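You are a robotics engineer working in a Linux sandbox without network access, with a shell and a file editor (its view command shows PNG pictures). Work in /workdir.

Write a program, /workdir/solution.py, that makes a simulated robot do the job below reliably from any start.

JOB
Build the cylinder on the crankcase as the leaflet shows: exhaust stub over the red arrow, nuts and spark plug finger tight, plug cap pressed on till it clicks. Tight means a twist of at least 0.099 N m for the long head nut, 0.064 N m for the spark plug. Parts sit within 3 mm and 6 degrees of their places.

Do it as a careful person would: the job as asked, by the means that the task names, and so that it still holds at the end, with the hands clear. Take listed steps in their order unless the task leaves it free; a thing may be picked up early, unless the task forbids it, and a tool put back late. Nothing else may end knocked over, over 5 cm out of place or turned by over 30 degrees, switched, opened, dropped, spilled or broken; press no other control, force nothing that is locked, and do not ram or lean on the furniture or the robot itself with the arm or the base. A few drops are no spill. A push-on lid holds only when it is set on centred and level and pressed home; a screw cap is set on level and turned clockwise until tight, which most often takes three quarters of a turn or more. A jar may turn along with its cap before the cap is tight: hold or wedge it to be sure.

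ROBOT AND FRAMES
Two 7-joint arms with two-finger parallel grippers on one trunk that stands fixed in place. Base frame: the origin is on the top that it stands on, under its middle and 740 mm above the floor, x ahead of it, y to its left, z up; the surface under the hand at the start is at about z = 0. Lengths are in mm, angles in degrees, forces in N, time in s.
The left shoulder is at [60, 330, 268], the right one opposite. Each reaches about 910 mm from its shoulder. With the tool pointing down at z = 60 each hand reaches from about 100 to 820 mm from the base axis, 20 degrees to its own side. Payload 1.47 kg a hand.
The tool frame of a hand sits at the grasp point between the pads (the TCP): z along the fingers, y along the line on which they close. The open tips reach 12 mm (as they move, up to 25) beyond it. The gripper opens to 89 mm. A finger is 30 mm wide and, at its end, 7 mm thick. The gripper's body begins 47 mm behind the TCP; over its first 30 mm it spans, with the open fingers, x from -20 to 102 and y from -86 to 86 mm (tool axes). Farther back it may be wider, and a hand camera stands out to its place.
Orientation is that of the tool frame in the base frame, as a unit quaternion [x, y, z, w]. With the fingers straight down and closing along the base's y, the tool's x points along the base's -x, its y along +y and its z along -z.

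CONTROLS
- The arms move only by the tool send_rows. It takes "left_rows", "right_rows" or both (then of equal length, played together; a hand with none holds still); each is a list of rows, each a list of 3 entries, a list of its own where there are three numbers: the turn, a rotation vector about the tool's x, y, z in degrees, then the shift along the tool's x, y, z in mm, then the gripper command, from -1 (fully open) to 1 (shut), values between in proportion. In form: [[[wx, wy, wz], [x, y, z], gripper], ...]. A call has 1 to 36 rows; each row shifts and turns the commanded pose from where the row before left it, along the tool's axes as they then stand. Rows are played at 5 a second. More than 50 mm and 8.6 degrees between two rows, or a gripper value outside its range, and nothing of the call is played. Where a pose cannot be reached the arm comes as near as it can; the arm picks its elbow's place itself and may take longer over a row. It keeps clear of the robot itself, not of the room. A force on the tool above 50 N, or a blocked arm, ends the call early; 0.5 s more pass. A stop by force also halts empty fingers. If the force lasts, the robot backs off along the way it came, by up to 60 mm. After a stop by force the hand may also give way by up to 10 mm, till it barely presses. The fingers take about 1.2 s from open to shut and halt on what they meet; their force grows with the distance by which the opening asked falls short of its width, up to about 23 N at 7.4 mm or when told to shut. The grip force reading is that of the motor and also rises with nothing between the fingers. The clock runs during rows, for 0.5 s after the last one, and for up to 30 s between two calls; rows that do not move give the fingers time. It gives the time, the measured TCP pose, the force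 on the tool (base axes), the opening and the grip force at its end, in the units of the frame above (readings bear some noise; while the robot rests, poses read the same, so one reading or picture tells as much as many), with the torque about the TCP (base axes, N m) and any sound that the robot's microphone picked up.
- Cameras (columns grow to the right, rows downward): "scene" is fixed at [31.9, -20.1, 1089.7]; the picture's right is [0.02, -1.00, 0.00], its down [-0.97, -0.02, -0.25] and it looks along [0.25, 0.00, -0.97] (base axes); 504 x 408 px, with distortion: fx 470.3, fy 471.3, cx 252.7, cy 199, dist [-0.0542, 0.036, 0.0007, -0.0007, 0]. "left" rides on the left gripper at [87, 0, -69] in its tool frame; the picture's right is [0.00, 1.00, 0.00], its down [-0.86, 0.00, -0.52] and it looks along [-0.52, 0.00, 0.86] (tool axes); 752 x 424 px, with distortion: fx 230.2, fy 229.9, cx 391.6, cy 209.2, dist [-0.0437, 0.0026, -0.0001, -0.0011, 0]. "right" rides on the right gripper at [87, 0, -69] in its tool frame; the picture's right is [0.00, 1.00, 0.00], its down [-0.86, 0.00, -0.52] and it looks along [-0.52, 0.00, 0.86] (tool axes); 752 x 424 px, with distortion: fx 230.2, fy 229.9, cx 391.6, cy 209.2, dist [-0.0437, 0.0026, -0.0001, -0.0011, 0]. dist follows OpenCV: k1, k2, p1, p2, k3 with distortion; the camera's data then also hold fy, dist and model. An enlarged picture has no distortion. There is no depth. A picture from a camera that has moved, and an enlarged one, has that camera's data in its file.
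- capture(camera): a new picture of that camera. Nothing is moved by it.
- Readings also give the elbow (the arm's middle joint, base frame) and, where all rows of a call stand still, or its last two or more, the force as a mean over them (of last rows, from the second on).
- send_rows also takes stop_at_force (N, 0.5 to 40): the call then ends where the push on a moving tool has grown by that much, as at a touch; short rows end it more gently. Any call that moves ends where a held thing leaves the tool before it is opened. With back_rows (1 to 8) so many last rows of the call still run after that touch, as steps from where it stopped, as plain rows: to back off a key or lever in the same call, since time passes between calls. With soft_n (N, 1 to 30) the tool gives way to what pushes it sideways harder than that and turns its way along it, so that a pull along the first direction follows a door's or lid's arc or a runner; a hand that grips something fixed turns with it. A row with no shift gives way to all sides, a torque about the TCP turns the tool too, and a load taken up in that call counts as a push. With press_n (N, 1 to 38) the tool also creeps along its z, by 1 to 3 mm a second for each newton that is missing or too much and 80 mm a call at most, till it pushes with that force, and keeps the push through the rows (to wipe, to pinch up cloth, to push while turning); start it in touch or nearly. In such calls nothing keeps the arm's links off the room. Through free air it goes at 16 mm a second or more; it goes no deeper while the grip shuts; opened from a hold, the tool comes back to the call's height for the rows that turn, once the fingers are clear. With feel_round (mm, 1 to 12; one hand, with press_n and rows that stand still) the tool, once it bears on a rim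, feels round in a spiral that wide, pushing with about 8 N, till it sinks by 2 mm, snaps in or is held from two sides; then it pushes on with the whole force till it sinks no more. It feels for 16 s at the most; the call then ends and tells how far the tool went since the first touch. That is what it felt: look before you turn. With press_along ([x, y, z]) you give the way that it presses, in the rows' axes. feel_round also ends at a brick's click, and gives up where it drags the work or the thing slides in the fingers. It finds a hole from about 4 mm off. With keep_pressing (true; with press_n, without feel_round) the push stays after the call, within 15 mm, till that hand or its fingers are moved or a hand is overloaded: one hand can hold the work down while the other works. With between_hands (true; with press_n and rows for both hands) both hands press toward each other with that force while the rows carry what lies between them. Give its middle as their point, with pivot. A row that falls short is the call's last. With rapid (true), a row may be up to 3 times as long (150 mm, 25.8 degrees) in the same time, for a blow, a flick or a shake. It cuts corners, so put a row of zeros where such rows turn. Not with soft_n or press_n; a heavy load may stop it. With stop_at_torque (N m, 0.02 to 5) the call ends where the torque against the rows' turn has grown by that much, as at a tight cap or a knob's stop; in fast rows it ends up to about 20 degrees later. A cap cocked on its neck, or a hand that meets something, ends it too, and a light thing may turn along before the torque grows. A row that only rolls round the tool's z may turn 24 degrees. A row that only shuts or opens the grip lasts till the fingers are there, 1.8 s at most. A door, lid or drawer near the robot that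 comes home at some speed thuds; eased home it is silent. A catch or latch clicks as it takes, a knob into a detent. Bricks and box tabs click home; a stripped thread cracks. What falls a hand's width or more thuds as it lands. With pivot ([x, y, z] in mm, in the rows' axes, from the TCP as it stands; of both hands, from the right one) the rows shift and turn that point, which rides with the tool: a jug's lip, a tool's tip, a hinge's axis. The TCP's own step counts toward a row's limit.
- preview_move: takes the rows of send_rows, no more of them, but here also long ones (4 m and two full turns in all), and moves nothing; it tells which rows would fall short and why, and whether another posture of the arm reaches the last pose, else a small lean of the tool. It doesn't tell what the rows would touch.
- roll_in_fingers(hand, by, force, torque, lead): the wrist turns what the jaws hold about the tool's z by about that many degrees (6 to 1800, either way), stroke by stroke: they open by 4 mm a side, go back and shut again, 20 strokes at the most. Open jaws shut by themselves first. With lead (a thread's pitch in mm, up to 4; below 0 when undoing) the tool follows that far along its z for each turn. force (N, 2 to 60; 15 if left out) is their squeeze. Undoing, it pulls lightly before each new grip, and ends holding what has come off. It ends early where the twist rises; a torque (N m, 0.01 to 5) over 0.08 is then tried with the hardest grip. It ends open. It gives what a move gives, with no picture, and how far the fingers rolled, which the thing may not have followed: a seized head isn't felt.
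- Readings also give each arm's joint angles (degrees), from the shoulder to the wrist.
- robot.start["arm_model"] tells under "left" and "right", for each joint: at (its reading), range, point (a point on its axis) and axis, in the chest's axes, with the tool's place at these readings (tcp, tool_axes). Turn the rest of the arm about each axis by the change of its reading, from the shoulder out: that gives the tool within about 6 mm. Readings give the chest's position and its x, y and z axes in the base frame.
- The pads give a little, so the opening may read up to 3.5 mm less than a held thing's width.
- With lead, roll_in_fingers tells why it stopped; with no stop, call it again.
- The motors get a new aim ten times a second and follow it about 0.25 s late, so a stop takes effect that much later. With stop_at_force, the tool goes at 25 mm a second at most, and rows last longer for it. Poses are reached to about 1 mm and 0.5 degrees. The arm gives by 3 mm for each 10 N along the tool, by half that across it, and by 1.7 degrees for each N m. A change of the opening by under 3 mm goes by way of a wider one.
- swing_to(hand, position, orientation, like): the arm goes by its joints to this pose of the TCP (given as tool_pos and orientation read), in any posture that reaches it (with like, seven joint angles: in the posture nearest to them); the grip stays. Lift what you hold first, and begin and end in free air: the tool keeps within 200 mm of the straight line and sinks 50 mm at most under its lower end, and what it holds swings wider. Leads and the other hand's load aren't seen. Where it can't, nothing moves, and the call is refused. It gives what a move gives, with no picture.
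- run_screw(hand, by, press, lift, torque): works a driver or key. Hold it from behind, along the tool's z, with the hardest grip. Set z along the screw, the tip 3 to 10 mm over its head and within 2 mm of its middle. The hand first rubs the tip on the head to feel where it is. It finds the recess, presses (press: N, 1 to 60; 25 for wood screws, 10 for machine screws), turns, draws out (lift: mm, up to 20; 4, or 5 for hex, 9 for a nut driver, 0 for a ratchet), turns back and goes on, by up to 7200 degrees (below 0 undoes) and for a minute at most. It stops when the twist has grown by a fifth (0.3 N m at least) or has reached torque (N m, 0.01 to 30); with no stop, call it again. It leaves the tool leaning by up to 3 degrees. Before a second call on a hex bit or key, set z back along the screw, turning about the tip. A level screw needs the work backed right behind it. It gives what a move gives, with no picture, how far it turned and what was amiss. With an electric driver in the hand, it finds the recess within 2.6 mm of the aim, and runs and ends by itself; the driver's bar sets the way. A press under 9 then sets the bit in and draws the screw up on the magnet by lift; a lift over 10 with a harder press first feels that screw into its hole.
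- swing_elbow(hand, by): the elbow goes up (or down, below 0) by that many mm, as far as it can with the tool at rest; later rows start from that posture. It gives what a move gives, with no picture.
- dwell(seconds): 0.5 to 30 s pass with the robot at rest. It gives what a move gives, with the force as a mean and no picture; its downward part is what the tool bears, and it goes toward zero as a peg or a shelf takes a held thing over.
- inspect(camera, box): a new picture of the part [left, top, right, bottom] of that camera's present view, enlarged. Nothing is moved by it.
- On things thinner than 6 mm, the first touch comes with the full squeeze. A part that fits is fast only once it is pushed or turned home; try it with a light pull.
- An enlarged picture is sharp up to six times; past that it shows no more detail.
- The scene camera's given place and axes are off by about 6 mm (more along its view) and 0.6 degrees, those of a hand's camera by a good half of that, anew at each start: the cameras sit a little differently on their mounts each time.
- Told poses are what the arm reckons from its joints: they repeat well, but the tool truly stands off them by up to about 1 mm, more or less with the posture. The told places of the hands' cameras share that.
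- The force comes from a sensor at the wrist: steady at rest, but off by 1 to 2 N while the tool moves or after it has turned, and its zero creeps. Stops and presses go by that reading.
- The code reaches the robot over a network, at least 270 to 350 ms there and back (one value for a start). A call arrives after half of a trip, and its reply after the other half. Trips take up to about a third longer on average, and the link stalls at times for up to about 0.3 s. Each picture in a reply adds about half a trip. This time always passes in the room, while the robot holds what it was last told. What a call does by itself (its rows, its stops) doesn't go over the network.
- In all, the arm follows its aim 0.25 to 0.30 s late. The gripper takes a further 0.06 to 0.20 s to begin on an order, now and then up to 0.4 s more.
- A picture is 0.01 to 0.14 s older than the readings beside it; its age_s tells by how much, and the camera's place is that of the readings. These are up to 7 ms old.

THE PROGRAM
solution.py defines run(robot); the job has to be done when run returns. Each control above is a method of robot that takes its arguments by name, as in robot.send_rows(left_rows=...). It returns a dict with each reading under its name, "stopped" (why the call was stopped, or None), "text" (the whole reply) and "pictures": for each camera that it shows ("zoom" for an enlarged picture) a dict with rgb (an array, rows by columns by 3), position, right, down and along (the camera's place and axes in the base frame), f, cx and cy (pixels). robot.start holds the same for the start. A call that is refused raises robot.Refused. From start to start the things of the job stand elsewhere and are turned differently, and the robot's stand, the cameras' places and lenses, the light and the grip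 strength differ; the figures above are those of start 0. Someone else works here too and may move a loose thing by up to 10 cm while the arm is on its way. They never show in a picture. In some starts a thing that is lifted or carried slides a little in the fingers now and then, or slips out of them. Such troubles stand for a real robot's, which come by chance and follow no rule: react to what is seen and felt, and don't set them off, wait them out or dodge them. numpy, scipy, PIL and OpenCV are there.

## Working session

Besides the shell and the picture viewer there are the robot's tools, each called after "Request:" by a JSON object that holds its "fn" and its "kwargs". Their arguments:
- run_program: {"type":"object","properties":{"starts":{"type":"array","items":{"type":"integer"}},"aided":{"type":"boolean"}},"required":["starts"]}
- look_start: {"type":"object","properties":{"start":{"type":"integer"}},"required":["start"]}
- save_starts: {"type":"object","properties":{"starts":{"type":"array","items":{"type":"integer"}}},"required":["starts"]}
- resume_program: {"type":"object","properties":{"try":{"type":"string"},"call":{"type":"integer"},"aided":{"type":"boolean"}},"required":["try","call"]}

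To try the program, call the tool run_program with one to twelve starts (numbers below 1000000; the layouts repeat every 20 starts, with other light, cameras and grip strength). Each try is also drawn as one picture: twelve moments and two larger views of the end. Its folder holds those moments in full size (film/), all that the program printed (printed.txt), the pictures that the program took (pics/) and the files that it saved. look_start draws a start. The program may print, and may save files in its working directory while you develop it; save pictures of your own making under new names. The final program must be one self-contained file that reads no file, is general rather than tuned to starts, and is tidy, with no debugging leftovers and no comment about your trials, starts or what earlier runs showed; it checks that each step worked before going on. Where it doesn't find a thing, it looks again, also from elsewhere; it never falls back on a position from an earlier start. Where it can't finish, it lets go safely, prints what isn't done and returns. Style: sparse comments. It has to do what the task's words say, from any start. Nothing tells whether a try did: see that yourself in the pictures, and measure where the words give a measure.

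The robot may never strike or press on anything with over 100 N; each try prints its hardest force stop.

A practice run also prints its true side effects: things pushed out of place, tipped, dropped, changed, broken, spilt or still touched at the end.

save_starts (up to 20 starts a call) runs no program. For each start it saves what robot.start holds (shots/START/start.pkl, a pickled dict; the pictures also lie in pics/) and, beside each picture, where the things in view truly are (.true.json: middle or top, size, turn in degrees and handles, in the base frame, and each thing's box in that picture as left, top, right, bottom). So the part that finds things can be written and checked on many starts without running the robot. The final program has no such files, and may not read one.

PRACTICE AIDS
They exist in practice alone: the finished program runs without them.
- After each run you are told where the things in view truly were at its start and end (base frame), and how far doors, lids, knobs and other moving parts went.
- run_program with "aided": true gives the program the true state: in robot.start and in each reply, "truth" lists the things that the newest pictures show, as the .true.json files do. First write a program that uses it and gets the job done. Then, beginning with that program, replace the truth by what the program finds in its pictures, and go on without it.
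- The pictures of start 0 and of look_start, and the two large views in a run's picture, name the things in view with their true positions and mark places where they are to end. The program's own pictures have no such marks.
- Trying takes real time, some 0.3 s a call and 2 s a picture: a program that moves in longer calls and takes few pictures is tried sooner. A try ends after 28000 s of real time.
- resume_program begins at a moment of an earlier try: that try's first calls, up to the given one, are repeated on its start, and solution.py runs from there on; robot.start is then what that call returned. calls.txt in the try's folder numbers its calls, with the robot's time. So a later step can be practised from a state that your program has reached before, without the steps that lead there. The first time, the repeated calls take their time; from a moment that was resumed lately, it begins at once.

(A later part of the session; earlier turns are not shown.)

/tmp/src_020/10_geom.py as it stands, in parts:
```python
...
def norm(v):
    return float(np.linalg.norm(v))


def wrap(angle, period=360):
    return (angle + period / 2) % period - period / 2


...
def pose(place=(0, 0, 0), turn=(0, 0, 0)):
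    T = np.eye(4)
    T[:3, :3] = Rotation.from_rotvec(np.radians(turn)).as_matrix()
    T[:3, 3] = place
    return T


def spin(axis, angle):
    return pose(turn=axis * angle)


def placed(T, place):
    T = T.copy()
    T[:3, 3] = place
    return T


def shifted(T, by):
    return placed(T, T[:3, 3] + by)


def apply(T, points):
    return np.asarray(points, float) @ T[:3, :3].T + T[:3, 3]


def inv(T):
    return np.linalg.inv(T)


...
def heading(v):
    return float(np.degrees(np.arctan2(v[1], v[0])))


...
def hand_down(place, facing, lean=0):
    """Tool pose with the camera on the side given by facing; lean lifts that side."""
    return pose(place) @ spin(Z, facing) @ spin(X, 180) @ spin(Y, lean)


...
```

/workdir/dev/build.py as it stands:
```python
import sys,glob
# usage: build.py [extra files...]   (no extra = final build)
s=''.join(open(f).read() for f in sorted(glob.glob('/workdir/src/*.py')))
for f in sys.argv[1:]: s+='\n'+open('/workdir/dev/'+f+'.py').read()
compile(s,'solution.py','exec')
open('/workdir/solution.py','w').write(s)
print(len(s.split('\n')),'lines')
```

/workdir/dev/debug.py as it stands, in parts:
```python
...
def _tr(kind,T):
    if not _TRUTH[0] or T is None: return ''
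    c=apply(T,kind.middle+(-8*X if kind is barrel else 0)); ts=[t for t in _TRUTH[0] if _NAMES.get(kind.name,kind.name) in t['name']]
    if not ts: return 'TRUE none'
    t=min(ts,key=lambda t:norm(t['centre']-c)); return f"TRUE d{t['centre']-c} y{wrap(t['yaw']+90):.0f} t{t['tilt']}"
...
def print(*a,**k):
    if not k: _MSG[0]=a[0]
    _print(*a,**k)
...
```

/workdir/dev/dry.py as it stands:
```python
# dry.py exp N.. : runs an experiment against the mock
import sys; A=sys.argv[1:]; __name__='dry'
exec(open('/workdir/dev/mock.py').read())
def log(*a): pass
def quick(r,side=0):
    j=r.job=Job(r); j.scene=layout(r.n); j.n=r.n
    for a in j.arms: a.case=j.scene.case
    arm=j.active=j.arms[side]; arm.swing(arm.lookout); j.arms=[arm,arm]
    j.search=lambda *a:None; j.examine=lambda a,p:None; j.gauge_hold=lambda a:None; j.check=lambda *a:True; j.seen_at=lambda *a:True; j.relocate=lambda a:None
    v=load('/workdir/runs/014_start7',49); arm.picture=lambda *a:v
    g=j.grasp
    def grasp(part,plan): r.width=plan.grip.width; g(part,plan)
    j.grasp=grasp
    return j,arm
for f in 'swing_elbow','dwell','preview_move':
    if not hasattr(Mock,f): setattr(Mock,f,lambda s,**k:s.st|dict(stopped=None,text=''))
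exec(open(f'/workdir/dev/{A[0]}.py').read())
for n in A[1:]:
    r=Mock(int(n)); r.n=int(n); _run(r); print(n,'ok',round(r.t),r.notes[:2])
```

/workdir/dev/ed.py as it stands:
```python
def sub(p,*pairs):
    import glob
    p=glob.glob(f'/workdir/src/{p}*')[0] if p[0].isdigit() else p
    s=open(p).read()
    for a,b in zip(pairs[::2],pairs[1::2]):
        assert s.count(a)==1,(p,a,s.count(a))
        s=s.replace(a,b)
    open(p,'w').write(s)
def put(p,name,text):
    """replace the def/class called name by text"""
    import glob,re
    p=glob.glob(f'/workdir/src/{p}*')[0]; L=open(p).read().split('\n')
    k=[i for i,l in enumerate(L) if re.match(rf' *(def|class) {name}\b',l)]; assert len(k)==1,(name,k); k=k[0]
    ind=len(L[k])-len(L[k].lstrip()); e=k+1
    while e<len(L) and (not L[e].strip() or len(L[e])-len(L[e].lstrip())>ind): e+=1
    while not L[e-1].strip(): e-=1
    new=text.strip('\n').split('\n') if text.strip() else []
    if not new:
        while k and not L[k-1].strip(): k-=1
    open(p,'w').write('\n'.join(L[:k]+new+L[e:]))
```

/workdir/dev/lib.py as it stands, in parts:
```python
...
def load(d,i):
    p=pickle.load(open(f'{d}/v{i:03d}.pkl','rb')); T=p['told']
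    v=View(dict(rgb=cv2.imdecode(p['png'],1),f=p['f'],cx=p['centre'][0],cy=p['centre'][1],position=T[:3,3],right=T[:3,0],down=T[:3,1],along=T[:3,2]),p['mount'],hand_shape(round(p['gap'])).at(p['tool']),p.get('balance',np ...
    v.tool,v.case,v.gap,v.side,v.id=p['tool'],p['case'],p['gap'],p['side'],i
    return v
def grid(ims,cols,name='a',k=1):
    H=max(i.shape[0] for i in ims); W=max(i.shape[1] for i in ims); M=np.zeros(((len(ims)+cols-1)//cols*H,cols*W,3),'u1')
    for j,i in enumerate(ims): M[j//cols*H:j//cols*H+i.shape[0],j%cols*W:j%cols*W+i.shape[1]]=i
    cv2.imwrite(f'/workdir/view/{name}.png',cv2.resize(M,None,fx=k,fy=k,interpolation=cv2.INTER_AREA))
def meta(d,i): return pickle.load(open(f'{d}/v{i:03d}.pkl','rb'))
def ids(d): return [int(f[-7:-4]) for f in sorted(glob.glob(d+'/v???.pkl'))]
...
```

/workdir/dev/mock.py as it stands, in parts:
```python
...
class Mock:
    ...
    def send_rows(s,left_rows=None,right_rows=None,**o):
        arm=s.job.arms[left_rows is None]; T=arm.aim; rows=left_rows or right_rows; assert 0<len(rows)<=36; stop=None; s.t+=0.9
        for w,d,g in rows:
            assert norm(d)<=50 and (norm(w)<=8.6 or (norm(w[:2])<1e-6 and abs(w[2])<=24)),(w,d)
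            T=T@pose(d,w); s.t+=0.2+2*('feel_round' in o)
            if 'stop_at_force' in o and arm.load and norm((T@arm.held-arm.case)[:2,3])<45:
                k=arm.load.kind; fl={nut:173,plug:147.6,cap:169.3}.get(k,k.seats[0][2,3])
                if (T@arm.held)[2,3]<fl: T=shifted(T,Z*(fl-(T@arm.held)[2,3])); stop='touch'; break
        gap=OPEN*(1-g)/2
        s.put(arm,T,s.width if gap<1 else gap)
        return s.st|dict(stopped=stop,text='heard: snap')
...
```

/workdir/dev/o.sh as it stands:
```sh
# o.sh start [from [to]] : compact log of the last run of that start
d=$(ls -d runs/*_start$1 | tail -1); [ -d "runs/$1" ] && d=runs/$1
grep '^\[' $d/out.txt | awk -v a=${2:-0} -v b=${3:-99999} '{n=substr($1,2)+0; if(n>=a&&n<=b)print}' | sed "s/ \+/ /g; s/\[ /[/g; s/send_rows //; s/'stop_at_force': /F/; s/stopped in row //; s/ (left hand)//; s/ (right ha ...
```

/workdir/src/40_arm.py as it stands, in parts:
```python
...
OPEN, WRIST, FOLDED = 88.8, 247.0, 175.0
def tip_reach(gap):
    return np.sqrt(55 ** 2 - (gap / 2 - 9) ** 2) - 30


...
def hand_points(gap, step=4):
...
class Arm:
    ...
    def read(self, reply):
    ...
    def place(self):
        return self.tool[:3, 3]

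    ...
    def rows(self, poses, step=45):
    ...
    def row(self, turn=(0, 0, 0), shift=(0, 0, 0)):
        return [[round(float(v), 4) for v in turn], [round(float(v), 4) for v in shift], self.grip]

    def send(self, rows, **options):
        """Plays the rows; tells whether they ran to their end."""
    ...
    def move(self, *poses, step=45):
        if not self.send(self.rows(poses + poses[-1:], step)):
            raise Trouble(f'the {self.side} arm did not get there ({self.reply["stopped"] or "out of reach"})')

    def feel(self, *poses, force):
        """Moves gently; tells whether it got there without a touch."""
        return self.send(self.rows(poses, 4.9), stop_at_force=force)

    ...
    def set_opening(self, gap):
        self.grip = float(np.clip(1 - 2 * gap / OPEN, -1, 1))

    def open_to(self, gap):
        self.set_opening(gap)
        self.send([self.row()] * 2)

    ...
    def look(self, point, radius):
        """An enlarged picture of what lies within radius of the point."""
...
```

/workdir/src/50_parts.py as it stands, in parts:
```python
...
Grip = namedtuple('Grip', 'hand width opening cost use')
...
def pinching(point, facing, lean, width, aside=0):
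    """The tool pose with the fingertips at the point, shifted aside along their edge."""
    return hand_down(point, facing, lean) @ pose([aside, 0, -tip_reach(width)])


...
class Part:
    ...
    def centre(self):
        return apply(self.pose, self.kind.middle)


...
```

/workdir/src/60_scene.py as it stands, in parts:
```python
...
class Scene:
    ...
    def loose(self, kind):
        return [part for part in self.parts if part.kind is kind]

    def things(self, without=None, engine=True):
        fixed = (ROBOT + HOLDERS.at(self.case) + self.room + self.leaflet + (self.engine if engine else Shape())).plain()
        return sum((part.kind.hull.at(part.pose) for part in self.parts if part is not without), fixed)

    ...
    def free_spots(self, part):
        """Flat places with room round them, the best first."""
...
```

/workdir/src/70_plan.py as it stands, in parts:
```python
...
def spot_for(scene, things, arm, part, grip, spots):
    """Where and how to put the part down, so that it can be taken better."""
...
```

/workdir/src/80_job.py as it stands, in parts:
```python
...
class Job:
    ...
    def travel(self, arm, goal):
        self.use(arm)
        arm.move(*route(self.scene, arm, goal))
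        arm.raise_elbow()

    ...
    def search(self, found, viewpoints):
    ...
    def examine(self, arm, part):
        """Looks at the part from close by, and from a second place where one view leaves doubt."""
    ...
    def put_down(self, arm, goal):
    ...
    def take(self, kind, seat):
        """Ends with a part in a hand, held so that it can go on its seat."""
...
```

```bash
cd /workdir && W=200 sh dev/o.sh 120 | awk '/== nut/{f=1} f' | grep -v " scan\|preview_move" | grep -v "reach.*False" | head -90
```

```text
[37 70s] == nut
[40 70s] plan left stand 73.36 [148.4 -275.4 30.5] y-9 t145.0 az171 open 21.8 -> [378.2 -48.8 37.5] y-122 t124.6 az-122
[52 95s] reach left True [145. -272.2 30.2] y27 t150.0 az-153 38
[54 95s] reach left True [142.6 -273.4 29.6] y27 t160.0 az-153 31
[56 95s] reach left True [145. -272.2 30.2] y27 t150.0 az-153 31
[57 95s] reach left True [139.3 -275.1 29.6] y27 t160.0 az-153 38
[58 95s] reach left True [142. -273.8 30.2] y27 t150.0 az-153 38
[59 95s] reach left True [149. -273. 30.2] y9 t150.0 az-171 34
[59 95s] plan left shift 157.23 [149. -273. 30.2] y9 t150.0 az-171 open 34 -> [370.1 -76. 40.9] y-51 t150.0 az129
[61 119s] rec nut v21 [140.9 -274.3 5.8] 0.68 [132.6 -269. 7.6] y82 t89.9 az-8 T[-0.4 -0.5 -0.6] y172 t90
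[63 122s] rec nut v22 [142.4 -270.5 7.6] 0.77 [132. -269.2 7.6] y81 t90.2 az-9 T[0.1 -0.3 -0.5] y172 t90
[63 122s] tri [130.8 -269. 6.5] y81 t90.0 az-9 T[1.3 -0.4 0.5] y172 t90
[68 122s] reach left True [150.2 -272. 30. ] y-9 t155.0 az171 28.8
[69 122s] reach left True [151.2 -272.2 30.1] y-9 t150.0 az171 28.8
[69 122s] plan left stand 100.44 [151.2 -272.2 30.1] y-9 t150.0 az171 open 28.8 -> [376.1 -48.9 36.5] y-118 t120.0 az-118
[71 141s] > {F4} [22: touch] [159.4 -273.5 39.3] [0.4 0.8 0.9] 29.2
[71 141s] RECOVER the fingers met something on their way to the nut [159.4 -273.5 39.3] y-9 t150.4 az171 29.2 [57.2 53.7 21.9 73.8 9.6 68.5 59.3]
[81 167s] rec nut v25 [152. -270. 24.] 0.88 [130.9 -272.8 6. ] y82 t90.2 az-8 T[1.2 3.3 1. ] y172 t90
[81 167s] plan left stand 158.21 [153.4 -276.1 29.2] y172 t130.0 az172 open 21.8 -> [352.5 -90.5 42.1] y-123 t139.8 az57
[87 195s] reach left True [144.9 -272.1 30.3] y28 t150.0 az-152 38
[88 195s] reach left True [142.5 -273.4 29.8] y28 t160.0 az-152 31
[89 195s] reach left True [144.9 -272.1 30.3] y28 t150.0 az-152 31
[90 195s] reach left True [139.2 -275.1 29.8] y28 t160.0 az-152 38
[91 195s] reach left True [141.9 -273.7 30.3] y28 t150.0 az-152 38
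[92 195s] reach left True [141.9 -273.7 30.3] y28 t150.0 az-152 31
[92 195s] plan left shift 162.4 [141.9 -273.7 30.3] y28 t150.0 az-152 open 31 -> [365.9 -70.4 40.8] y-32 t150.0 az148
[94 220s] rec nut v26 [140.8 -274.3 6. ] 0.75 [132.1 -269.5 7. ] y82 t89.9 az-8 T[0. -0.1 -0. ] y172 t90
[96 223s] rec nut v27 [142. -270.9 7. ] 0.78 [130.7 -269.7 6.6] y82 t90.4 az-8 T[1.4 0.2 0.5] y172 t90
[96 223s] tri [131.1 -269.8 6.5] y82 t90.0 az-8 T[1. 0.2 0.5] y172 t90
[97 223s] reach left True [157.3 -273.6 28.5] y172 t130.0 az172 28.8
[98 223s] reach left True [157.5 -273.6 29.7] y172 t130.0 az172 28.8
[98 223s] plan left stand 148.85 [157.5 -273.6 29.7] y172 t130.0 az172 open 28.8 -> [375.7 -49.1 41.5] y62 t140.0 az-118
[101 248s] rec nut v28 [141. -271.2 6.5] 0.82 [131.6 -268.8 5.4] y82 t89.5 az-8 T[0.6 -0.7 1.5] y172 t90
[103 253s] > swing_elbow {} [by 60 [47.4 50.9 18.9 71.2 24.9 91.0 -131.0]] [204.6 -209.2 114.1] [0.8 -0.6 -1.0] 28.7
[104 253s] rec nut v29 [141.4 -270.3 5.5] 0.87 [131.4 -268.9 6.3] y82 t90.0 az-8 T[0.7 -0.6 0.7] y172 t90
[104 253s] tri [131.6 -268.8 6.5] y82 t90.0 az-8 T[0.5 -0.7 0.5] y172 t90
[105 253s] reach left True [157.9 -272.7 28.5] y172 t130.0 az172 28.8
[106 253s] reach left True [158.1 -272.7 29.7] y172 t130.0 az172 28.8
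[106 253s] plan left stand 142.29 [158.1 -272.7 29.7] y172 t130.0 az172 open 28.8 -> [352.5 -89.4 41.5] y-122 t140.0 az58
[108 274s] > {F4} [21: touch] [171.6 -273.7 38.0] [-0.8 -0.2 1.2] 28.7
[108 274s] RECOVER the fingers met something on their way to the nut [171.6 -273.7 38. ] y172 t130.2 az171 28.7 [55.6 70.5 20.4 48.8 21.9 90.6 -126.1]
[118 301s] rec nut v32 [152. -270. 24.] 0.9 [131.1 -272.9 6. ] y82 t90.3 az-8 T[1. 3.4 1. ] y172 t90
[118 301s] plan left shift 173.18 [142.1 -273.8 30.3] y28 t150.0 az-152 open 38 -> [366.1 -71.6 40.8] y-32 t150.0 az148
[123 323s] reach left True [142.7 -273.5 29.8] y28 t160.0 az-152 31
[124 323s] reach left True [145.2 -272.2 30.3] y28 t150.0 az-152 31
[125 323s] reach left True [139.4 -275.2 29.8] y28 t160.0 az-152 38
[126 323s] reach left True [142.1 -273.8 30.3] y28 t150.0 az-152 38
[127 323s] reach left True [142.1 -273.8 30.3] y28 t150.0 az-152 31
[127 323s] plan left shift 162.39 [142.1 -273.8 30.3] y28 t150.0 az-152 open 31 -> [365.9 -70.4 40.8] y-32 t150.0 az148
[129 342s] rec nut v33 [141. -274.4 6. ] 0.75 [131.8 -269.5 6.9] y82 t90.0 az-8 T[0.3 -0.1 0.1] y172 t90
[131 345s] rec nut v34 [141.7 -270.9 6.9] 0.76 [131. -269.6 6.6] y82 t90.6 az-8 T[1.1 -0. 0.5] y172 t90
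[131 345s] tri [131.2 -269.7 6.5] y82 t90.0 az-8 T[0.9 0.1 0.5] y172 t90
[132 345s] reach left True [142.8 -270.2 30.3] y28 t160.0 az-152 38
[134 345s] reach left True [142.8 -270.2 30.3] y28 t160.0 az-152 31
[135 345s] reach left True [145.2 -268.9 30.9] y28 t150.0 az-152 31
[137 345s] reach left True [142.1 -270.5 30.9] y28 t150.0 az-152 38
[138 345s] reach left True [142.1 -270.5 30.9] y28 t150.0 az-152 31
[139 345s] plan left shift 160.23 [142.1 -270.5 30.9] y28 t150.0 az-152 open 31 -> [365.9 -70.4 40.7] y-32 t150.0 az148
[144 372s] grasped 15.1 [-0.4 0. 0.5] [48.5 30.1 23.6 102.3 24.5 48.7 80.2]
[148 384s] put down [361.2 -60.4 16.4] y22 t90.0 az-68 [36.2 48.4 18.9 65.4 -3.9 96.1 20.9]
[148 384s] plan left stand 23.09 [367.4 -75.9 40. ] y-68 t150.0 az112 open 28.8 -> [399.1 -136.1 36.5] y-88 t120.0 az-88
[150 389s] rec nut v35 [364.9 -69.7 16.4] 0.87 [359.1 -66.2 16.8] y58 t89.6 az-32 T[0.5 -0.4 0.1] y148 t90
[152 392s] rec nut v36 [367.5 -71.6 16.9] 0.89 [359.1 -65.6 16. ] y57 t89.6 az-33 T[0.5 -1. 1. ] y148 t90
[152 392s] tri [359. -66. 16.5] y57 t90.0 az-33 T[0.6 -0.6 0.5] y148 t90
[152 392s] plan left stand 34.81 [372.1 -74.4 40. ] y-33 t155.0 az147 open 28.8 -> [379.2 -329.1 35.2] y-27 t115.0 az-27
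[157 408s] grasped 14.8 [-0.4 0. -0.2] [36.1 42.4 18.2 74.9 -4.1 87.8 20.5]
[161 421s] put down [400.1 -339.7 19.6] y60 t0.0 [97. 42.4 -27.8 97.5 -91.5 30.8 134.7]
[161 421s] plan right fit 14.7 [400.1 -339.7 40.9] y0 open 27 -> [220.6 17.3 196.5] y60
[166 440s] plan right fit 0.71 [400.1 -339.7 40.9] y0 open 27 -> [220.6 17.3 196.5] y60
[168 445s] rec nut v37 [400.1 -339.7 20. ] 0.82 [399. -342.3 10. ] y65 t0.0 T[-0. 1.3 -0. ] y-177.1s
[168 445s] plan right fit 0.21 [399. -342.3 40.9] y5 open 27 -> [220.6 17.3 196.5] y75
[173 458s] grasped 12.8 [-1.1 0. -0.3] [11.9 -14.6 -14.2 152.8 -5.3 41.3 -2.9]
[175 466s] > {F3} [17: touch] [403.3 -159.0 40.6] [-0.1 0.4 0.6] 12.8
[177 469s] put down [400.6 -160.7 9.9] y90 t0.0 [26.1 -6.1 0.4 144.6 0. 41.3 -3.7]
[177 469s] == washer
[177 469s] plan left fit 47.0 [209.6 -308.5 42. ] y-0 open 28 -> [220.9 19.2 189. ] y15
[183 487s] reach left True [209.6 -308.5 42. ] y-60 28
[184 487s] reach left True [209.6 -308.5 42. ] y-0 28
[184 487s] plan left fit 37.38 [209.6 -308.5 42. ] y-0 open 28 -> [220.9 19.2 189. ] y15
[186 495s] rec washer v38 [209.6 -308.5 17.8] 1.0 [209.6 -304.9 17. ] T[0.4 -0.1 0.2] y0 t0
[189 495s] reach left True [209.6 -304.9 38. ] y-15 28
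[192 495s] reach left True [209.6 -304.9 42. ] y-15 28
[192 495s] plan left fit 52.42 [209.6 -304.9 42. ] y-15 open 28 -> [220.9 19.2 189. ] y0
[196 509s] RECOVER the fingers missed the washer [209.4 -305.1 43.2] y-15 t179.7 0.0 [61.6 50. 21.7 77.4 -19.9 56.1 72.2]
[201 523s] rec washer v40 [86. -12. 11.1] 0.1 [69. -25.6 -0. ] T[141. -114.4 17.2] y0 t0
[218 562s] rec washer v45 [18. 110. 11.1] 0.03 [9.5 103.3 -0. ] T[200.5 -243.3 17.2] y0 t0
[221 568s] rec washer v47 [14. -72. 11.1] 0.03 [1.6 -70.2 0. ] T[208.4 -69.8 17.2] y0 t0
[221 568s] rec washer v47 [56. -64. 11.1] 0.06 [45.8 -66.8 0. ] T[164.2 -73.2 17.2] y0 t0
[228 585s] rec washer v49 [204. -300. 11.1] 1.0 [208.3 -300.8 11.4] y-3 t28.7 az26 T[1.3 4.7 2.9] y13 t33
[228 585s] RECOVER no hand can get at the washer [259.3 -92.4 350.1] y0 t179.8 88.4 [27.1 -33.8 16.2 126. 9.1 86.9 40. ]
```

```bash
cd /workdir && grep -H "left the tool\|slipped" runs/01[4-9]*/out.txt runs/02[01]*/out.txt | sed "s/runs\///; s/\/out.txt//; s/ \+/ /g; s/'press_along[^]]*]//" | cut -c1-210; for d in runs/014* runs/018* runs/020*; do echo -n "$(basename $d | sed 's/_start/-/'):$(grep -c ' grasped' $d/out.txt) "; done
```

```text
014_start13:[185 401s] RECOVER Trouble('the washer slipped from the fingers')
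014_start7:[203 441s] RECOVER Trouble('the washer slipped from the fingers')
020_start61:[115 317s] > send_rows {} ['stopped in row 7 (right hand): the held thing left the tool'] [427.5, 77.4, 267.7] [0.2, 0.5, 2.4] 0.0
020_start61:[115 317s] RECOVER Trouble('the right arm did not get there (stopped in row 7 (right hand): the held thing left the tool; the commanded pose is now the measured one)') [427.5 77.4 267.7] y-180 t179.
020_start72:[458 1317s] > send_rows {} ['heard: thud', 'stopped in row 14 (right hand): the held thing left the tool'] [319.7, -74.9, 254.2] [0.6, -0.3, 0.4] 0.0
020_start72:[458 1317s] RECOVER Trouble('the right arm did not get there (stopped in row 14 (right hand): the held thing left the tool; the commanded pose is now the measured one)') [319.7 -74.9 254.2] y15 t179
020_start76:[354 806s] RECOVER Trouble('the nut slipped from the fingers') [ 258. -191. 112.7] y-1 t180.0 0.0 [ 39.5 28. 33.9 104.5 -19.1 53.2 80.5]
020_start76:[546 1574s] > send_rows {'stop_at_force': 3} ['stopped in row 9 (right hand): the held thing left the tool'] [348.3, 218.4, 88.9] [0.0, -0.1, 0.2] 0.0
020_start76:[546 1574s] RECOVER Trouble('the plug cap slipped from the fingers') [348.3 218.4 88.9] y30 t119.9 az30 0.0 [ 91.7 30.8 -24.5 115.7 -112.4 28.4 149. ]
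021_start82:[64 151s] > send_rows {'press_n': 3, } ['stopped in row 1 (right hand): the held thing left the tool'] [566.7, -362.6, 25.8] [0.3, -0.1, 0.2] 0.0
021_start82:[74 177s] > send_rows {'press_n': 3, } ['stopped in row 1 (right hand): the held thing left the tool'] [580.1, -354.0, 26.7] [-1.0, 1.1, 5.9] 5.2
021_start84:[58 130s] > send_rows {'press_n': 3, } ['stopped in row 1 (left hand): the held thing left the tool'] [553.8, 450.7, 25.9] [-0.2, -0.5, 0.0] 0.0
021_start84:[68 156s] > send_rows {'press_n': 3, } ['stopped in row 1 (left hand): the held thing left the tool'] [562.4, 464.4, 25.5] [-2.9, 0.9, 6.4] 22.8
021_start86:[55 118s] > send_rows {'press_n': 3, } ['stopped in row 1 (right hand): the held thing left the tool'] [341.5, 226.1, 34.7] [-8.5, -5.3, 11.6] 35.7
021_start86:[71 159s] > send_rows {'press_n': 3, } ['stopped in row 1 (left hand): the held thing left the tool'] [383.9, 223.5, 36.2] [0.1, -0.1, -0.2] 0.0
021_start86:[81 183s] > send_rows {'press_n': 3, } ['stopped in row 1 (left hand): the held thing left the tool'] [382.6, 231.4, 35.8] [1.1, 0.0, 0.6] 2.3
014-13:9 014-16:0 014-4:3 014-7:10 014-9:11 018-40:2 018-42:0 018-43:2 018-44:0 018-46:0 018-47:3 018-49:0 018-51:0 018-53:3 018-57:13 018-59:0 020-60:14 020-61:18 020-63:17 020-67:2 020-68:12 020-69:18 020-71:15 020-72:18 020-73:2 020-76:21 020-77:6 020-79:18 
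```

```bash
cd /workdir && cat > /tmp/a.py <<'E'
exec(open('dev/lib.py').read())
d='runs/020_start61'
I=[i for i in ids(d) if 'gauge_hold' in meta(d,i)['by']]
print([(i,meta(d,i)['gap']) for i in I])
ims=[]
for i in I:
    m=meta(d,i)
    if abs(m['gap']-16)<.5 and not ims or abs(m['gap']-10.8)<.5 and len(ims)<1: pass
sel=[next(i for i in I if abs(meta(d,i)['gap']-g)<.6) for g in (16,10.8)]
grid([load(d,i).rgb.astype('u1')[:,:,::-1] for i in sel],2,'a',1)
E
python3 /tmp/a.py
```

```text
[(22, 10.8), (29, 10.8), (32, 80.0), (43, 30.0), (46, 62.0), (49, 28.0), (52, 16.0), (55, 16.0), (58, 16.0), (62, 14.8), (65, 12.8), (69, 12.8), (72, 12.8), (73, 12.8), (76, 12.8), (79, 12.0), (82, 20.0)]
```

View /workdir/view/a.png

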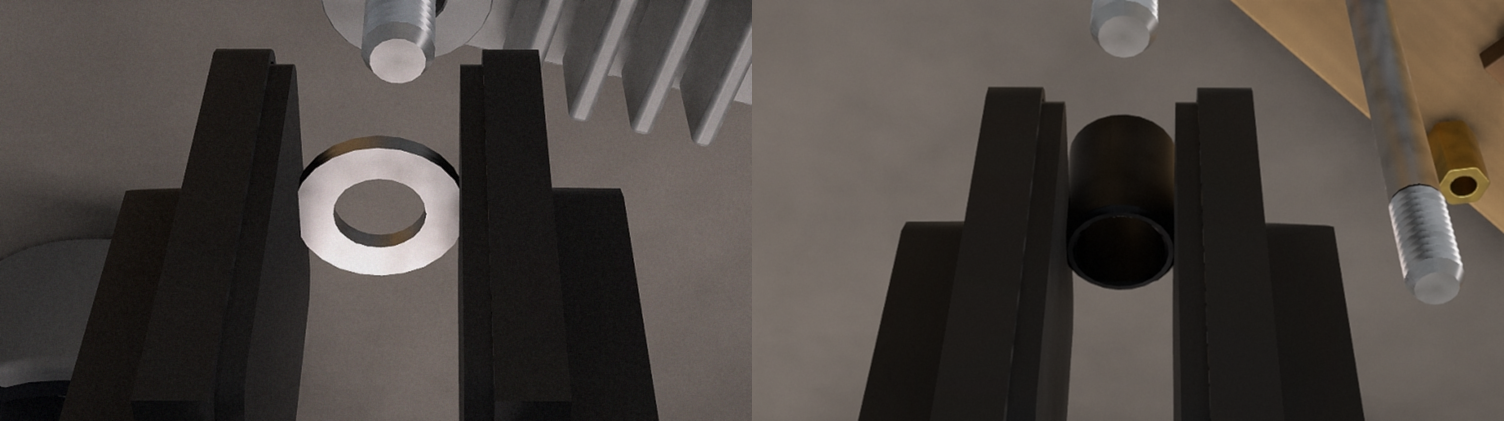

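```bash
cd /workdir && python3 - <<'E'
import glob,re
import numpy as np
for f in sorted(glob.glob('runs/01[48]*/out.txt')+glob.glob('runs/020*/out.txt')):
    kind=None
    for l in open(f):
        m=re.search(r'== ([a-z ]+) real',l)
        if m: kind=m[1]
        if ' hold v' in l:
            g=re.findall(r'\[([^\]]*)\]',l)
            d=np.array(g[2].split(),float); t=np.array(g[3].split(),float)
            if np.linalg.norm(d)>2.2 or np.linalg.norm(t[:2])>4: print(f[5:16],kind,re.sub(' +',' ',l.strip())[:150])
        if 'RECOVER' in l and '020' in f: print('    ',f[5:16],kind,l[:100].strip())
E
```

```text
014_start13 washer [180 392s] hold v61 [24. 40. 38. 30. 27.] [ 9. -0.8 -9.2] [0. 5.9 0. ] 15.9 TRUE d[-8.9 -1.8 -7.7] y18 t13 0.3s
014_start13 washer [202 441s] hold v66 [47. 89. 89. 90. 89.] [ 2.1 -0. -2.2] [-0. -2.8 -0. ] 15.9 TRUE d[-0.9 1. 0.8] y30 t3 0.2s
014_start13 washer [207 449s] hold v67 [37. 87. 87. 50. 85.] [ 1.8 -0. -2. ] [-0. -4.9 0. ] 15.9 TRUE d[-1. 1.4 1.1] y30 t5 0.3s
014_start13 washer [210 453s] hold v68 [45. 84. 63. 62. 62.] [ 2.3 0. -2.5] [ 0. -3.9 -0. ] 15.9 TRUE d[-0.6 1. 0.6] y30 t4 0.2s
014_start13 washer [215 460s] hold v69 [44. 84. 56. 83. 80.] [ 2.6 -0. -2.7] [ 0. -2.3 -0. ] 15.9 TRUE d[-0.7 1.3 0.8] y30 t2 0.3s
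014_start13 washer [218 464s] hold v70 [39. 84. 82. 84. 82.] [ 2.6 -0. -2.7] [ 0. -0.4 -0. ] 15.9 TRUE d[-0. 1.3 0.7] y30 t0 0.3s
014_start13 washer [223 472s] hold v71 [40. 74. 73. 73. 73.] [ 2. -0. -2.3] [ 0. -8.3 -0. ] 15.9 TRUE d[-0.5 1. 1.1] y30 t7 0.2s
014_start13 washer [226 476s] hold v72 [56. 87. 87. 87. 71.] [ 2.5 0. -2.6] [ 0. -2.8 -0. ] 15.9 TRUE d[-0.2 0.9 0.7] y30 t2 0.2s
014_start13 washer [231 483s] hold v73 [54. 82. 82. 82. 72.] [ 2.4 0. -2.5] [ 0. -1. -0.] 15.9 TRUE d[-0.5 1.1 0.6] y30 t1 0.3s
014_start4/ dowel [80 164s] hold v34 [70. 81. 80. 81. 81.] [-0.6 -0. 0.5] [ 0. 5. -0.] 10.8 TRUE d[ 0.5 -0.6 1.6] y80 t4 0.4s
014_start7/ base gasket [78 182s] hold v33 [77. 77.] [-0.6 0.7 2. ] [-0.1 -0.1 0.1] 80.0 TRUE d[-0.1 -0.6 1.3] y-90 t0 0.1s
014_start7/ washer [143 321s] hold v51 [30. 38. 57. 54. 38.] [-5.7 0. 5. ] [0. 6.1 0. ] 16.1 TRUE d[-6.3 -1.8 6.2] y14 t9 0.2s
014_start9/ dowel [47 105s] hold v25 [72. 86.] [-3.2 -0.1 1.2] [-0. 1.2 0. ] 10.9 TRUE d[-1.8 1.3 1.1] y133 t0 0.1s
014_start9/ dowel [57 119s] hold v28 [68. 83. 82. 81. 57.] [ 0.4 0. -0.6] [ 0. -4.4 0. ] 10.9 TRUE d[-2. 0.8 1.2] y133 t6 0.5s
014_start9/ dowel [73 141s] hold v32 [61. 83. 83. 82. 85.] [ 0. 0. -0.3] [ 0. -4.1 -0. ] 10.9 TRUE d[-2. 0.9 0.8] y133 t5 0.4s
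     020_start60 dowel [58 131s] RECOVER Trouble('the dowel is not where it was seen') [139.4  40.4 112.9] y-0 t180.0 23.9
020_start60 dowel [76 170s] hold v32 [61. 74. 75. 78. 74.] [ 3.6 0.8 -2.9] [-0. -3.1 0. ] 10.6 TRUE d[-1. 0.8 -2.4] y-116 t0 0.3s
020_start60 base gasket [92 210s] hold v35 [75. 75.] [ 2.1 0.8 -0.6] [-0.2 -0.1 0.3] 80.2 TRUE d[0.8 0.1 0.9] y0 t0 0.1s
     020_start60 washer [248 570s] RECOVER Trouble('the left arm did not get there (out of reach)') [ 221.3 -297.8  220.4] y
     020_start60 nut [364 887s] RECOVER Trouble('the fingers met something on their way to the nut') [ 161.4 -273.7   46.
     020_start60 nut [425 1106s] RECOVER HemmedIn('no hand can get at the nut') [389.9 209.6 399.9] y-0 t179.7 88.9 [ 20.
     020_start60 nut [425 1106s] RECOVER HemmedIn('no hand can get at the nut') [389.9 209.6 399.9] y-0 t179.7 88.9 [ 20.
     020_start60 nut [425 1106s] RECOVER HemmedIn('no hand can get at the nut') [389.9 209.6 399.9] y-0 t179.7 88.9 [ 20.
     020_start60 nut [425 1106s] RECOVER HemmedIn('no hand can get at the nut') [389.9 209.6 399.9] y-0 t179.7 88.9 [ 20.
     020_start60 nut [425 1106s] RECOVER HemmedIn('no hand can get at the nut') [389.9 209.6 399.9] y-0 t179.7 88.9 [ 20.
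     020_start61 dowel [55 155s] RECOVER Trouble('the fingers missed the dowel') [ 260.8 -426.    38.8] y-45 t159.9 az136 0
     020_start61 barrel [115 317s] RECOVER Trouble('the right arm did not get there (stopped in row 7 (right hand): the held
     020_start61 plug cap [413 1329s] RECOVER Trouble('the right arm did not get there (out of reach)') [298.6 -59.8 262.4] y-
     020_start61 plug cap [486 1508s] RECOVER None [467.5 -60.4 351.7] y-60 t179.4 88.8 [22.9  2.4 10.5 94.   0.  83.5 93.1]
020_start63 spark plug [332 1083s] hold v72 [32. 54. 42. 49. 41.] [ 2.3 -0.9 -0.6] [ 0. -0.1 1.7] 12.0 TRUE d[-0.7 1.7 -0.4] y-14 t0 0.4s
     020_start63 plug cap [369 1244s] RECOVER Trouble('the left arm did not get there (out of reach)') [299.6  88.9 262.8] y-1
     020_start63 plug cap [438 1415s] RECOVER None [468.8  59.7 351.6] y60 t179.7 88.8 [20.8  2.6 13.  93.8 -0.4 83.6 93.6]
     020_start67 base gasket [108 295s] RECOVER Trouble('no grasp was found for the base gasket') [304.1 346.1 104.3] y-0 t159.8
     020_start67 base gasket [136 384s] RECOVER Trouble('no grasp was found for the base gasket') [304.7 344.9 104.9] y-0 t159.8
     020_start67 base gasket [164 471s] RECOVER Trouble('no grasp was found for the base gasket') [307.1 346.2 104.4] y-0 t159.9
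     020_start67 base gasket [192 560s] RECOVER Trouble('no grasp was found for the base gasket') [306.4 345.6 104.6] y-0 t159.9
     020_start67 base gasket [220 650s] RECOVER Trouble('no grasp was found for the base gasket') [306.2 346.5 104.6] y-0 t160.0
     020_start67 base gasket [248 739s] RECOVER Trouble('no grasp was found for the base gasket') [306.4 346.  104.3] y-0 t160.2
     020_start67 base gasket [276 828s] RECOVER Trouble('no grasp was found for the base gasket') [305.5 346.1 104.5] y0 t160.0 a
     020_start67 base gasket [276 828s] RECOVER None [305.5 346.1 104.5] y0 t160.0 az180 88.9 [ 10.5 -16.  -13.8 153.4  -5.   62.
     020_start68 dowel [41 86s] RECOVER Trouble('the dowel is not where it was seen') [413.8  58.1 115.9] y0 t159.7 az-1 23
020_start68 head [164 419s] hold v46 [35. 39. 76. 26. 36.] [-2.1 0.8 -0.5] [-0.2 -0.1 -0.4] 28.1 TRUE d[-1.5 -0.7 -0. ] y-179 t0 0.5s
020_start68 washer [214 544s] hold v55 [15. 14. 84. 85. 86.] [ 2.3 -0.7 0.3] [ 0. -0.8 -0. ] 14.8 TRUE d[0.9 0.1 0.8] y21 t0 0.3s
     020_start68 washer [289 624s] RECOVER Trouble('the left arm did not get there (out of reach)') [ 213.8 -308.6  123.8] y
     020_start68 washer [394 735s] RECOVER Trouble('the washer is not on its seat') [221.1 -39.7 220.7] y64 t179.7 21.6 [ 42
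     020_start68 washer [460 881s] RECOVER Trouble('the washer is not where it was seen') [313.9  94.4 116.8] y105 t169.4 az
     020_start68 washer [483 931s] RECOVER Trouble('the washer is not where it was seen') [316.6  95.3 118.1] y121 t167.2 az
     020_start68 washer [506 981s] RECOVER Trouble('the washer is not where it was seen') [317.4  94.6 117.8] y180 t168.8 az
     020_start68 washer [528 1032s] RECOVER Trouble('the washer is not where it was seen') [318.   93.6 117.4] y105 t169.1 a
     020_start68 washer [610 1209s] RECOVER Trouble('the washer is not where it was seen') [315.6  94.1 117.9] y106 t168.4 a
     020_start68 washer [610 1209s] RECOVER None [315.6  94.1 117.9] y106 t168.4 az-106 28.1 [ 63.6  20.2  -4.  107.9  -1.7
     020_start69 nut [303 892s] RECOVER Trouble('the fingers missed the nut') [ 495.7 -169.2   30.7] y179 t144.8 az-1 0.0
     020_start69 plug cap [395 1257s] RECOVER Trouble('there was no room to put the plug cap down') [ 309.  -110.5   55.3] y87
     020_start69 plug cap [398 1267s] RECOVER None [ 309.4 -111.9   54.6] y86 t145.1 az86 19.7 [102.2 -32.5 -79.8 171.4  23.3
020_start71 washer [172 434s] hold v50 [ 9. 18. 92. 92. 92.] [-0.6 0.9 -2.6] [ 0. -0.6 0. ] 15.2 TRUE d[-1.4 -0.3 0. ] y-16 t1 0.3s
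     020_start71 nut [348 1031s] RECOVER HemmedIn('no hand can get at the nut') [450.3 -19.8 113.4] y-30 t179.6 28.8 [ 28
     020_start71 nut [348 1031s] RECOVER HemmedIn('no hand can get at the nut') [450.3 -19.8 113.4] y-30 t179.6 28.8 [ 28
     020_start71 nut [348 1031s] RECOVER HemmedIn('no hand can get at the nut') [450.3 -19.8 113.4] y-30 t179.6 28.8 [ 28
     020_start71 nut [348 1031s] RECOVER HemmedIn('no hand can get at the nut') [450.3 -19.8 113.4] y-30 t179.6 28.8 [ 28
     020_start71 nut [348 1031s] RECOVER HemmedIn('no hand can get at the nut') [450.3 -19.8 113.4] y-30 t179.6 28.8 [ 28
     020_start71 nut [348 1031s] RECOVER HemmedIn('no hand can get at the nut') [450.3 -19.8 113.4] y-30 t179.6 28.8 [ 28
     020_start71 nut [348 1031s] RECOVER HemmedIn('no hand can get at the nut') [450.3 -19.8 113.4] y-30 t179.6 28.8 [ 28
     020_start71 nut [348 1031s] RECOVER None [450.3 -19.8 113.4] y-30 t179.6 28.8 [ 28.3  18.5  14.4 113.9  -5.8  48.
     020_start72 barrel [92 217s] RECOVER Trouble('the barrel is not where it was seen') [366.3 130.2 127.8] y-180 t179.7 42
020_start72 barrel [117 274s] hold v42 [ 8. 9. 82. 41. 28.] [0.3 0.2 7.6] [-0.8 0. -0.2] 30.0 TRUE d[0.1 0.1 0.1] y0 t1 0.3s
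020_start72 head gasket [130 307s] hold v45 [71. 74. 37. 74. 26.] [-0.2 -0.3 -1.9] [-4.7 -0.9 1.4] 61.6 TRUE d[-0.4 0.2 -0.1] y-92 t4 0.4s
     020_start72 washer [226 506s] RECOVER Trouble('the left arm did not get there (out of reach)') [ 217.7 -292.   222.4] y
     020_start72 plug cap [458 1317s] RECOVER Trouble('the right arm did not get there (stopped in row 14 (right hand): the he
     020_start72 plug cap [477 1362s] RECOVER Trouble('the right arm did not get there (out of reach)') [250.3  -9.1 262.5] y3
     020_start72 plug cap [542 1523s] RECOVER None [471.7 -60.3 349.1] y-60 t179.6 88.8 [20.9  2.6 12.8 94.1 -0.7 83.3 94.1]
     020_start73 base gasket [101 262s] RECOVER Trouble('no grasp was found for the base gasket') [ 389.5 -209.6  399.8] y-0 t179
     020_start73 base gasket [129 350s] RECOVER Trouble('no grasp was found for the base gasket') [ 390.2 -209.5  399.8] y0 t179.
     020_start73 base gasket [157 436s] RECOVER Trouble('no grasp was found for the base gasket') [ 389.9 -209.3  399.4] y-0 t179
     020_start73 base gasket [185 523s] RECOVER Trouble('no grasp was found for the base gasket') [ 389.8 -209.   399.9] y-0 t179
     020_start73 base gasket [213 611s] RECOVER Trouble('no grasp was found for the base gasket') [ 390.1 -209.5  400.2] y0 t180.
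     020_start73 base gasket [241 697s] RECOVER Trouble('no grasp was found for the base gasket') [ 389.9 -209.8  400.3] y0 t179.
     020_start73 base gasket [269 783s] RECOVER Trouble('no grasp was found for the base gasket') [ 390.2 -210.   399.6] y-0 t179
     020_start73 base gasket [269 783s] RECOVER None [ 390.2 -210.   399.6] y-0 t179.7 88.5 [ 18.9 -22.5   0.8 110.7   0.3  92.
     020_start76 dowel [87 220s] RECOVER Trouble('the fingers met something on their way to the dowel') [ 122.9 -256.9   29
     020_start76 dowel [109 297s] RECOVER Trouble('the fingers met something on their way to the dowel') [ 122.4 -258.8   2
     020_start76 washer [299 735s] RECOVER Trouble('the left arm did not get there (out of reach)') [ 221.1 -300.   220.4] y
     020_start76 nut [354 806s] RECOVER Trouble('the nut slipped from the fingers') [ 258.  -191.   112.7] y-1 t180.0 0.0
     020_start76 plug cap [546 1574s] RECOVER Trouble('the plug cap slipped from the fingers') [348.3 218.4  88.9] y30 t119.9
     020_start76 plug cap [571 1633s] RECOVER Trouble('the left arm did not get there (out of reach)') [250.4 -10.3 262.7] y-4
     020_start76 plug cap [636 1788s] RECOVER None [470.4  59.1 350.6] y60 t179.7 88.5 [21.7  2.6 12.  93.8 -0.6 83.4 94. ]
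     020_start77 dowel [57 128s] RECOVER Trouble('the fingers met something on their way to the dowel') [ 196.6 -118.3   35
     020_start77 dowel [98 234s] RECOVER Trouble('the fingers met something on their way to the dowel') [ 196.  -118.9   35
     020_start77 head [233 594s] RECOVER Trouble('the fingers missed the head') [196.4 202.3  47.9] y93 t172.9 0.0 [ 55.7
     020_start77 head [244 619s] RECOVER HemmedIn('no hand can get at the head') [391.  210.8 400.3] y0 t179.7 88.3 [ 18.7
     020_start77 head [244 619s] RECOVER HemmedIn('no hand can get at the head') [391.  210.8 400.3] y0 t179.7 88.3 [ 18.7
     020_start77 head [244 619s] RECOVER HemmedIn('no hand can get at the head') [391.  210.8 400.3] y0 t179.7 88.3 [ 18.7
     020_start77 head [244 619s] RECOVER HemmedIn('no hand can get at the head') [391.  210.8 400.3] y0 t179.7 88.3 [ 18.7
     020_start77 head [244 619s] RECOVER HemmedIn('no hand can get at the head') [391.  210.8 400.3] y0 t179.7 88.3 [ 18.7
     020_start79 plug cap [393 1212s] RECOVER Trouble('the right arm did not get there (out of reach)') [299.5 -58.2 262.8] y-
     020_start79 plug cap [461 1373s] RECOVER None [469.4 -56.7 351.2] y-60 t179.6 88.8 [22.   2.5 11.9 94.  -0.6 83.3 93.9]
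```

```bash
cd /workdir
cat > dev/e8.py <<'E'
def _down(job,arm):
    part=arm.load; grip=Grip(inv(arm.held),round(arm.width),min(OPEN,round(arm.width)+9),0,'stand')
    spots=[s for s in job.scene.free_spots(part) if s[1]>-150] or job.scene.free_spots(part)
    g=spot_for(job.scene,job.scene.things(),arm,part,grip,spots)[1]
    job.put_down(arm,part.pose if g is None else g); return part
def _st(arm,w,z0=0): log('     ',w,'gap',arm.gap,'z',arm.place[2]-z0,arm.reply[arm.side+'_wrist_force'],'ff',arm.reply[arm.side+'_finger_force'])
def _above(job,arm,part,opening,lean=0,aside=0,turn=0):
    arm.set_opening(opening)
    for k in range(2):
        f=(wrap(heading(part.pose[:3,0]),90) if part.kind.large else 0)+turn
        T=pinching(part.pose[:3,3],f,lean,opening,aside)
        if k==0: job.travel(arm,shifted(T,45*Z)); job.examine(arm,part)
    return T
def _touch(arm,T):
    arm.move(shifted(T,8*Z)); T=shifted(T,arm.lag*[1,1,0])
    arm.feel(*(shifted(T,-Z*d) for d in range(-5,6)),force=3); return placed(T,[*T[:2,3],arm.place[2]])
def _attempt(job,arm,part,opening,asks,pre,lean=0,aside=0,height=None,turn=0):
    log('TRY',part.kind.name,opening,asks,'pre',pre,'lean',lean,aside,height)
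    T=_above(job,arm,part,opening,lean,aside,turn); z0=T[2,3]
    if height is None: T=_touch(arm,T)
    else: T=shifted(T,Z*height); arm.move(T,T)
    _st(arm,'touch',z0)
    if pre: arm.move(shifted(T,-Z*pre))
    for a in asks: arm.open_to(a); _st(arm,a,z0)
    g=arm.gap
    arm.send(arm.rows([shifted(T,20*Z)],5)); _st(arm,'up',z0)
    arm.send(arm.rows([shifted(T,[0,0,90]),shifted(T,[40,0,130]),shifted(T,[0,0,90]),shifted(T,40*Z),shifted(T,40*Z)]))
    arm.look(apply(arm.tool,25*Z),part.kind.radius+30)
    log('   RESULT gap',arm.gap,_tr(part.kind,part.pose))
    arm.feel(shifted(T,2*Z),force=3); arm.open_to(opening); arm.move(shifted(T,45*Z))
def _drag(job,arm,part,offset,opening,pre,by):
    log('DRAG',part.kind.name,offset,opening,pre,by)
    T=_above(job,arm,part,opening)@pose(offset); z0=T[2,3]; T=shifted(_touch(arm,T),-Z*pre); _st(arm,'touch',z0)
    U=T@pose(by); arm.send(arm.rows([T,U,U],4)); _st(arm,'dragged',z0); arm.move(shifted(arm.aim,45*Z))
    arm.look(apply(arm.tool,60*Z),part.kind.radius+50); log('   RESULT moved',(U-T)[:3,3],_tr(part.kind,part.pose))
    if _TRUTH[0]:
        ts=[t['centre'] for t in _TRUTH[0] if part.kind.name in t['name']]
        if ts: part.pose=placed(part.pose,[*min(ts,key=lambda c:norm(c-part.centre))[:2],part.pose[2,3]])
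def _profile(job,arm,part):
    spot=job.scene.free_spots(part)[0]; arm.set_opening(0)
    for ax,a in (Y,0),(Y,-15),(Y,25),(Y,45),(X,12),(X,25),(X,35),(X,42):
        T=hand_down(spot,0)@spin(ax,a)@pose(-Z*tip_reach(0))
        low=apply(T,hand_points(0)[0])[:,2].min()-spot[2]; T=shifted(T,-Z*low)
        job.travel(arm,shifted(T,60*Z)); U=_touch(arm,T); arm.move(shifted(U,-1.5*Z)); arm.send([arm.row()]*3)
        log('PROFILE',ax,a,'model low',low); _st(arm,'',T[2,3]); arm.move(shifted(T,60*Z))
def _run(robot):
    job,arm=quick(robot); n=job.n
    kind=washer if n in (1,2,3,4,5,6) else base_gasket if n in (7,8,9) else head_gasket
    job.scene.parts.sort(key=lambda p:-p.centre[1])
    if n==5:
        part=job.scene.loose(washer)[0]; _profile(job,arm,part)
    elif n!=6: part=_down(job,job.take(kind,kind.seats[0])[0])
    A=lambda *a,**k:_attempt(job,arm,part,*a,**k); D=lambda *a:_drag(job,arm,part,*a)
    todo={1:[(A,24,[14],1),(A,24,[12.5],2),(A,24,[13],4),(A,24,[11],7),(A,24,[15],0.5)],
     2:[(A,24,[20.5,17.4,14.3],1),(A,24,[20,16.8,13.6,10.4],2),(A,24,[19,15.8,12.6,9.4,6.2],6),(A,24,[17,14,0],10)],
     3:[(A,24,[14],1,45,15),(A,24,[12],2,45,15),(A,24,[13],2,20,14),(A,24,[13],2,-25,-14),(A,24,[13],2,4,12)],
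     4:[(D,[0,0,0],0,2,[25,0,0]),(D,[0,0,0],0,1,[-25,0,0]),(D,[-28,0,0],5,0.8,[30,0,0]),(D,[0,20,0],0,0.8,[0,-30,0]),(D,[0,0,0],20,0.8,[0,25,0])],
     5:[],6:[],
     7:[(A,8,[24],1),(A,8,[28],2),(A,8,[40],2),(A,8,[22,25.2],4)],
     8:[(A,OPEN,[78],-2),(A,OPEN,[77],0),(A,OPEN,[75],2),(D,[0,0,0],8,0.8,[30,0,0]),(D,[0,0,0],8,0.8,[0,-30,0]),(D,[0,0,0],55,1,[-30,0,0])],
     9:[(A,24,[37],1,25,15),(A,24,[42],2,45,15),(A,OPEN,[77],-1,45,15),(A,OPEN,[74],0,45,15)],
     10:[(A,3,[18],1),(A,3,[22],2),(A,3,[34],2),(A,3,[16,19.2],4)],
     11:[(A,70,[60],0),(A,70,[58],2),(A,20,[33],1,25,15),(D,[0,0,0],3,0.8,[30,0,0]),(D,[0,0,0],44,1,[-30,0,0])]}[n]
    if n==6:
        for part,hs in zip(job.scene.loose(washer),((-2,-1.2,-0.6,0,0.5),(-2.5,-1.8,-1.2,-0.6))):
            for h in hs:
                try: _attempt(job,arm,part,24,[13.5] if len(hs)==5 else [0],0,height=h)
                except (Trouble,ValueError) as e: log(e); break
    for f,*a in todo:
        try: f(*a)
        except Trouble as e: log(e); job.scene.parts+=[part]*(part not in job.scene.parts)
E
sed -i 's/^def log(\*a): pass/def log(*a): pass\n_TRUTH=[None]\ndef _tr(*a): return ""/' dev/dry.py; sed -i 's/s.put(arm,T,s.width if gap<1 else gap)/s.put(arm,T,(s.width or 0) if gap<1 else gap)/' dev/mock.py
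timeout 550 python3 dev/dry.py e8 1 2 3 4 5 6 > /tmp/d1 2>&1 & timeout 550 python3 dev/dry.py e8 7 8 9 10 11; wait; cat /tmp/d1; python3 dev/build.py debug xbase e8
```

```text
7 ok 105 []
8 ok 122 []
9 ok 103 []
10 ok 103 []
11 ok 105 ['UNREACH left [559.2  369.99  73.99] yaw 0.0 tilt 155.0', 'UNREACH left [559.2  369.99  36.99] yaw -0.0 tilt 155.0']
1 ok 123 []
2 ok 119 []
3 ok 127 []
4 ok 81 []
5 ok 99 ['UNREACH left [ 400.   -173.91   93.89] yaw -0.0 tilt 145.0', 'UNREACH left [ 400.   -173.91   41.89] yaw 0.0 tilt 145.0']
6 ok 140 []
1989 lines
```

```bash
cd /workdir && python3 - <<'E'
exec(open('dev/ed.py').read())
sub('dev/e8.py','(X,12),(X,25),(X,35),(X,42)','(X,-12),(X,-25),(X,-35),(X,-42)','(A,20,[33],1,25,15)','(A,20,[33],1,-25,-15)')
E
timeout 550 python3 dev/dry.py e8 5 11; python3 dev/build.py debug xbase e8
```

```text
5 ok 98 []
11 ok 105 []
1989 lines
```

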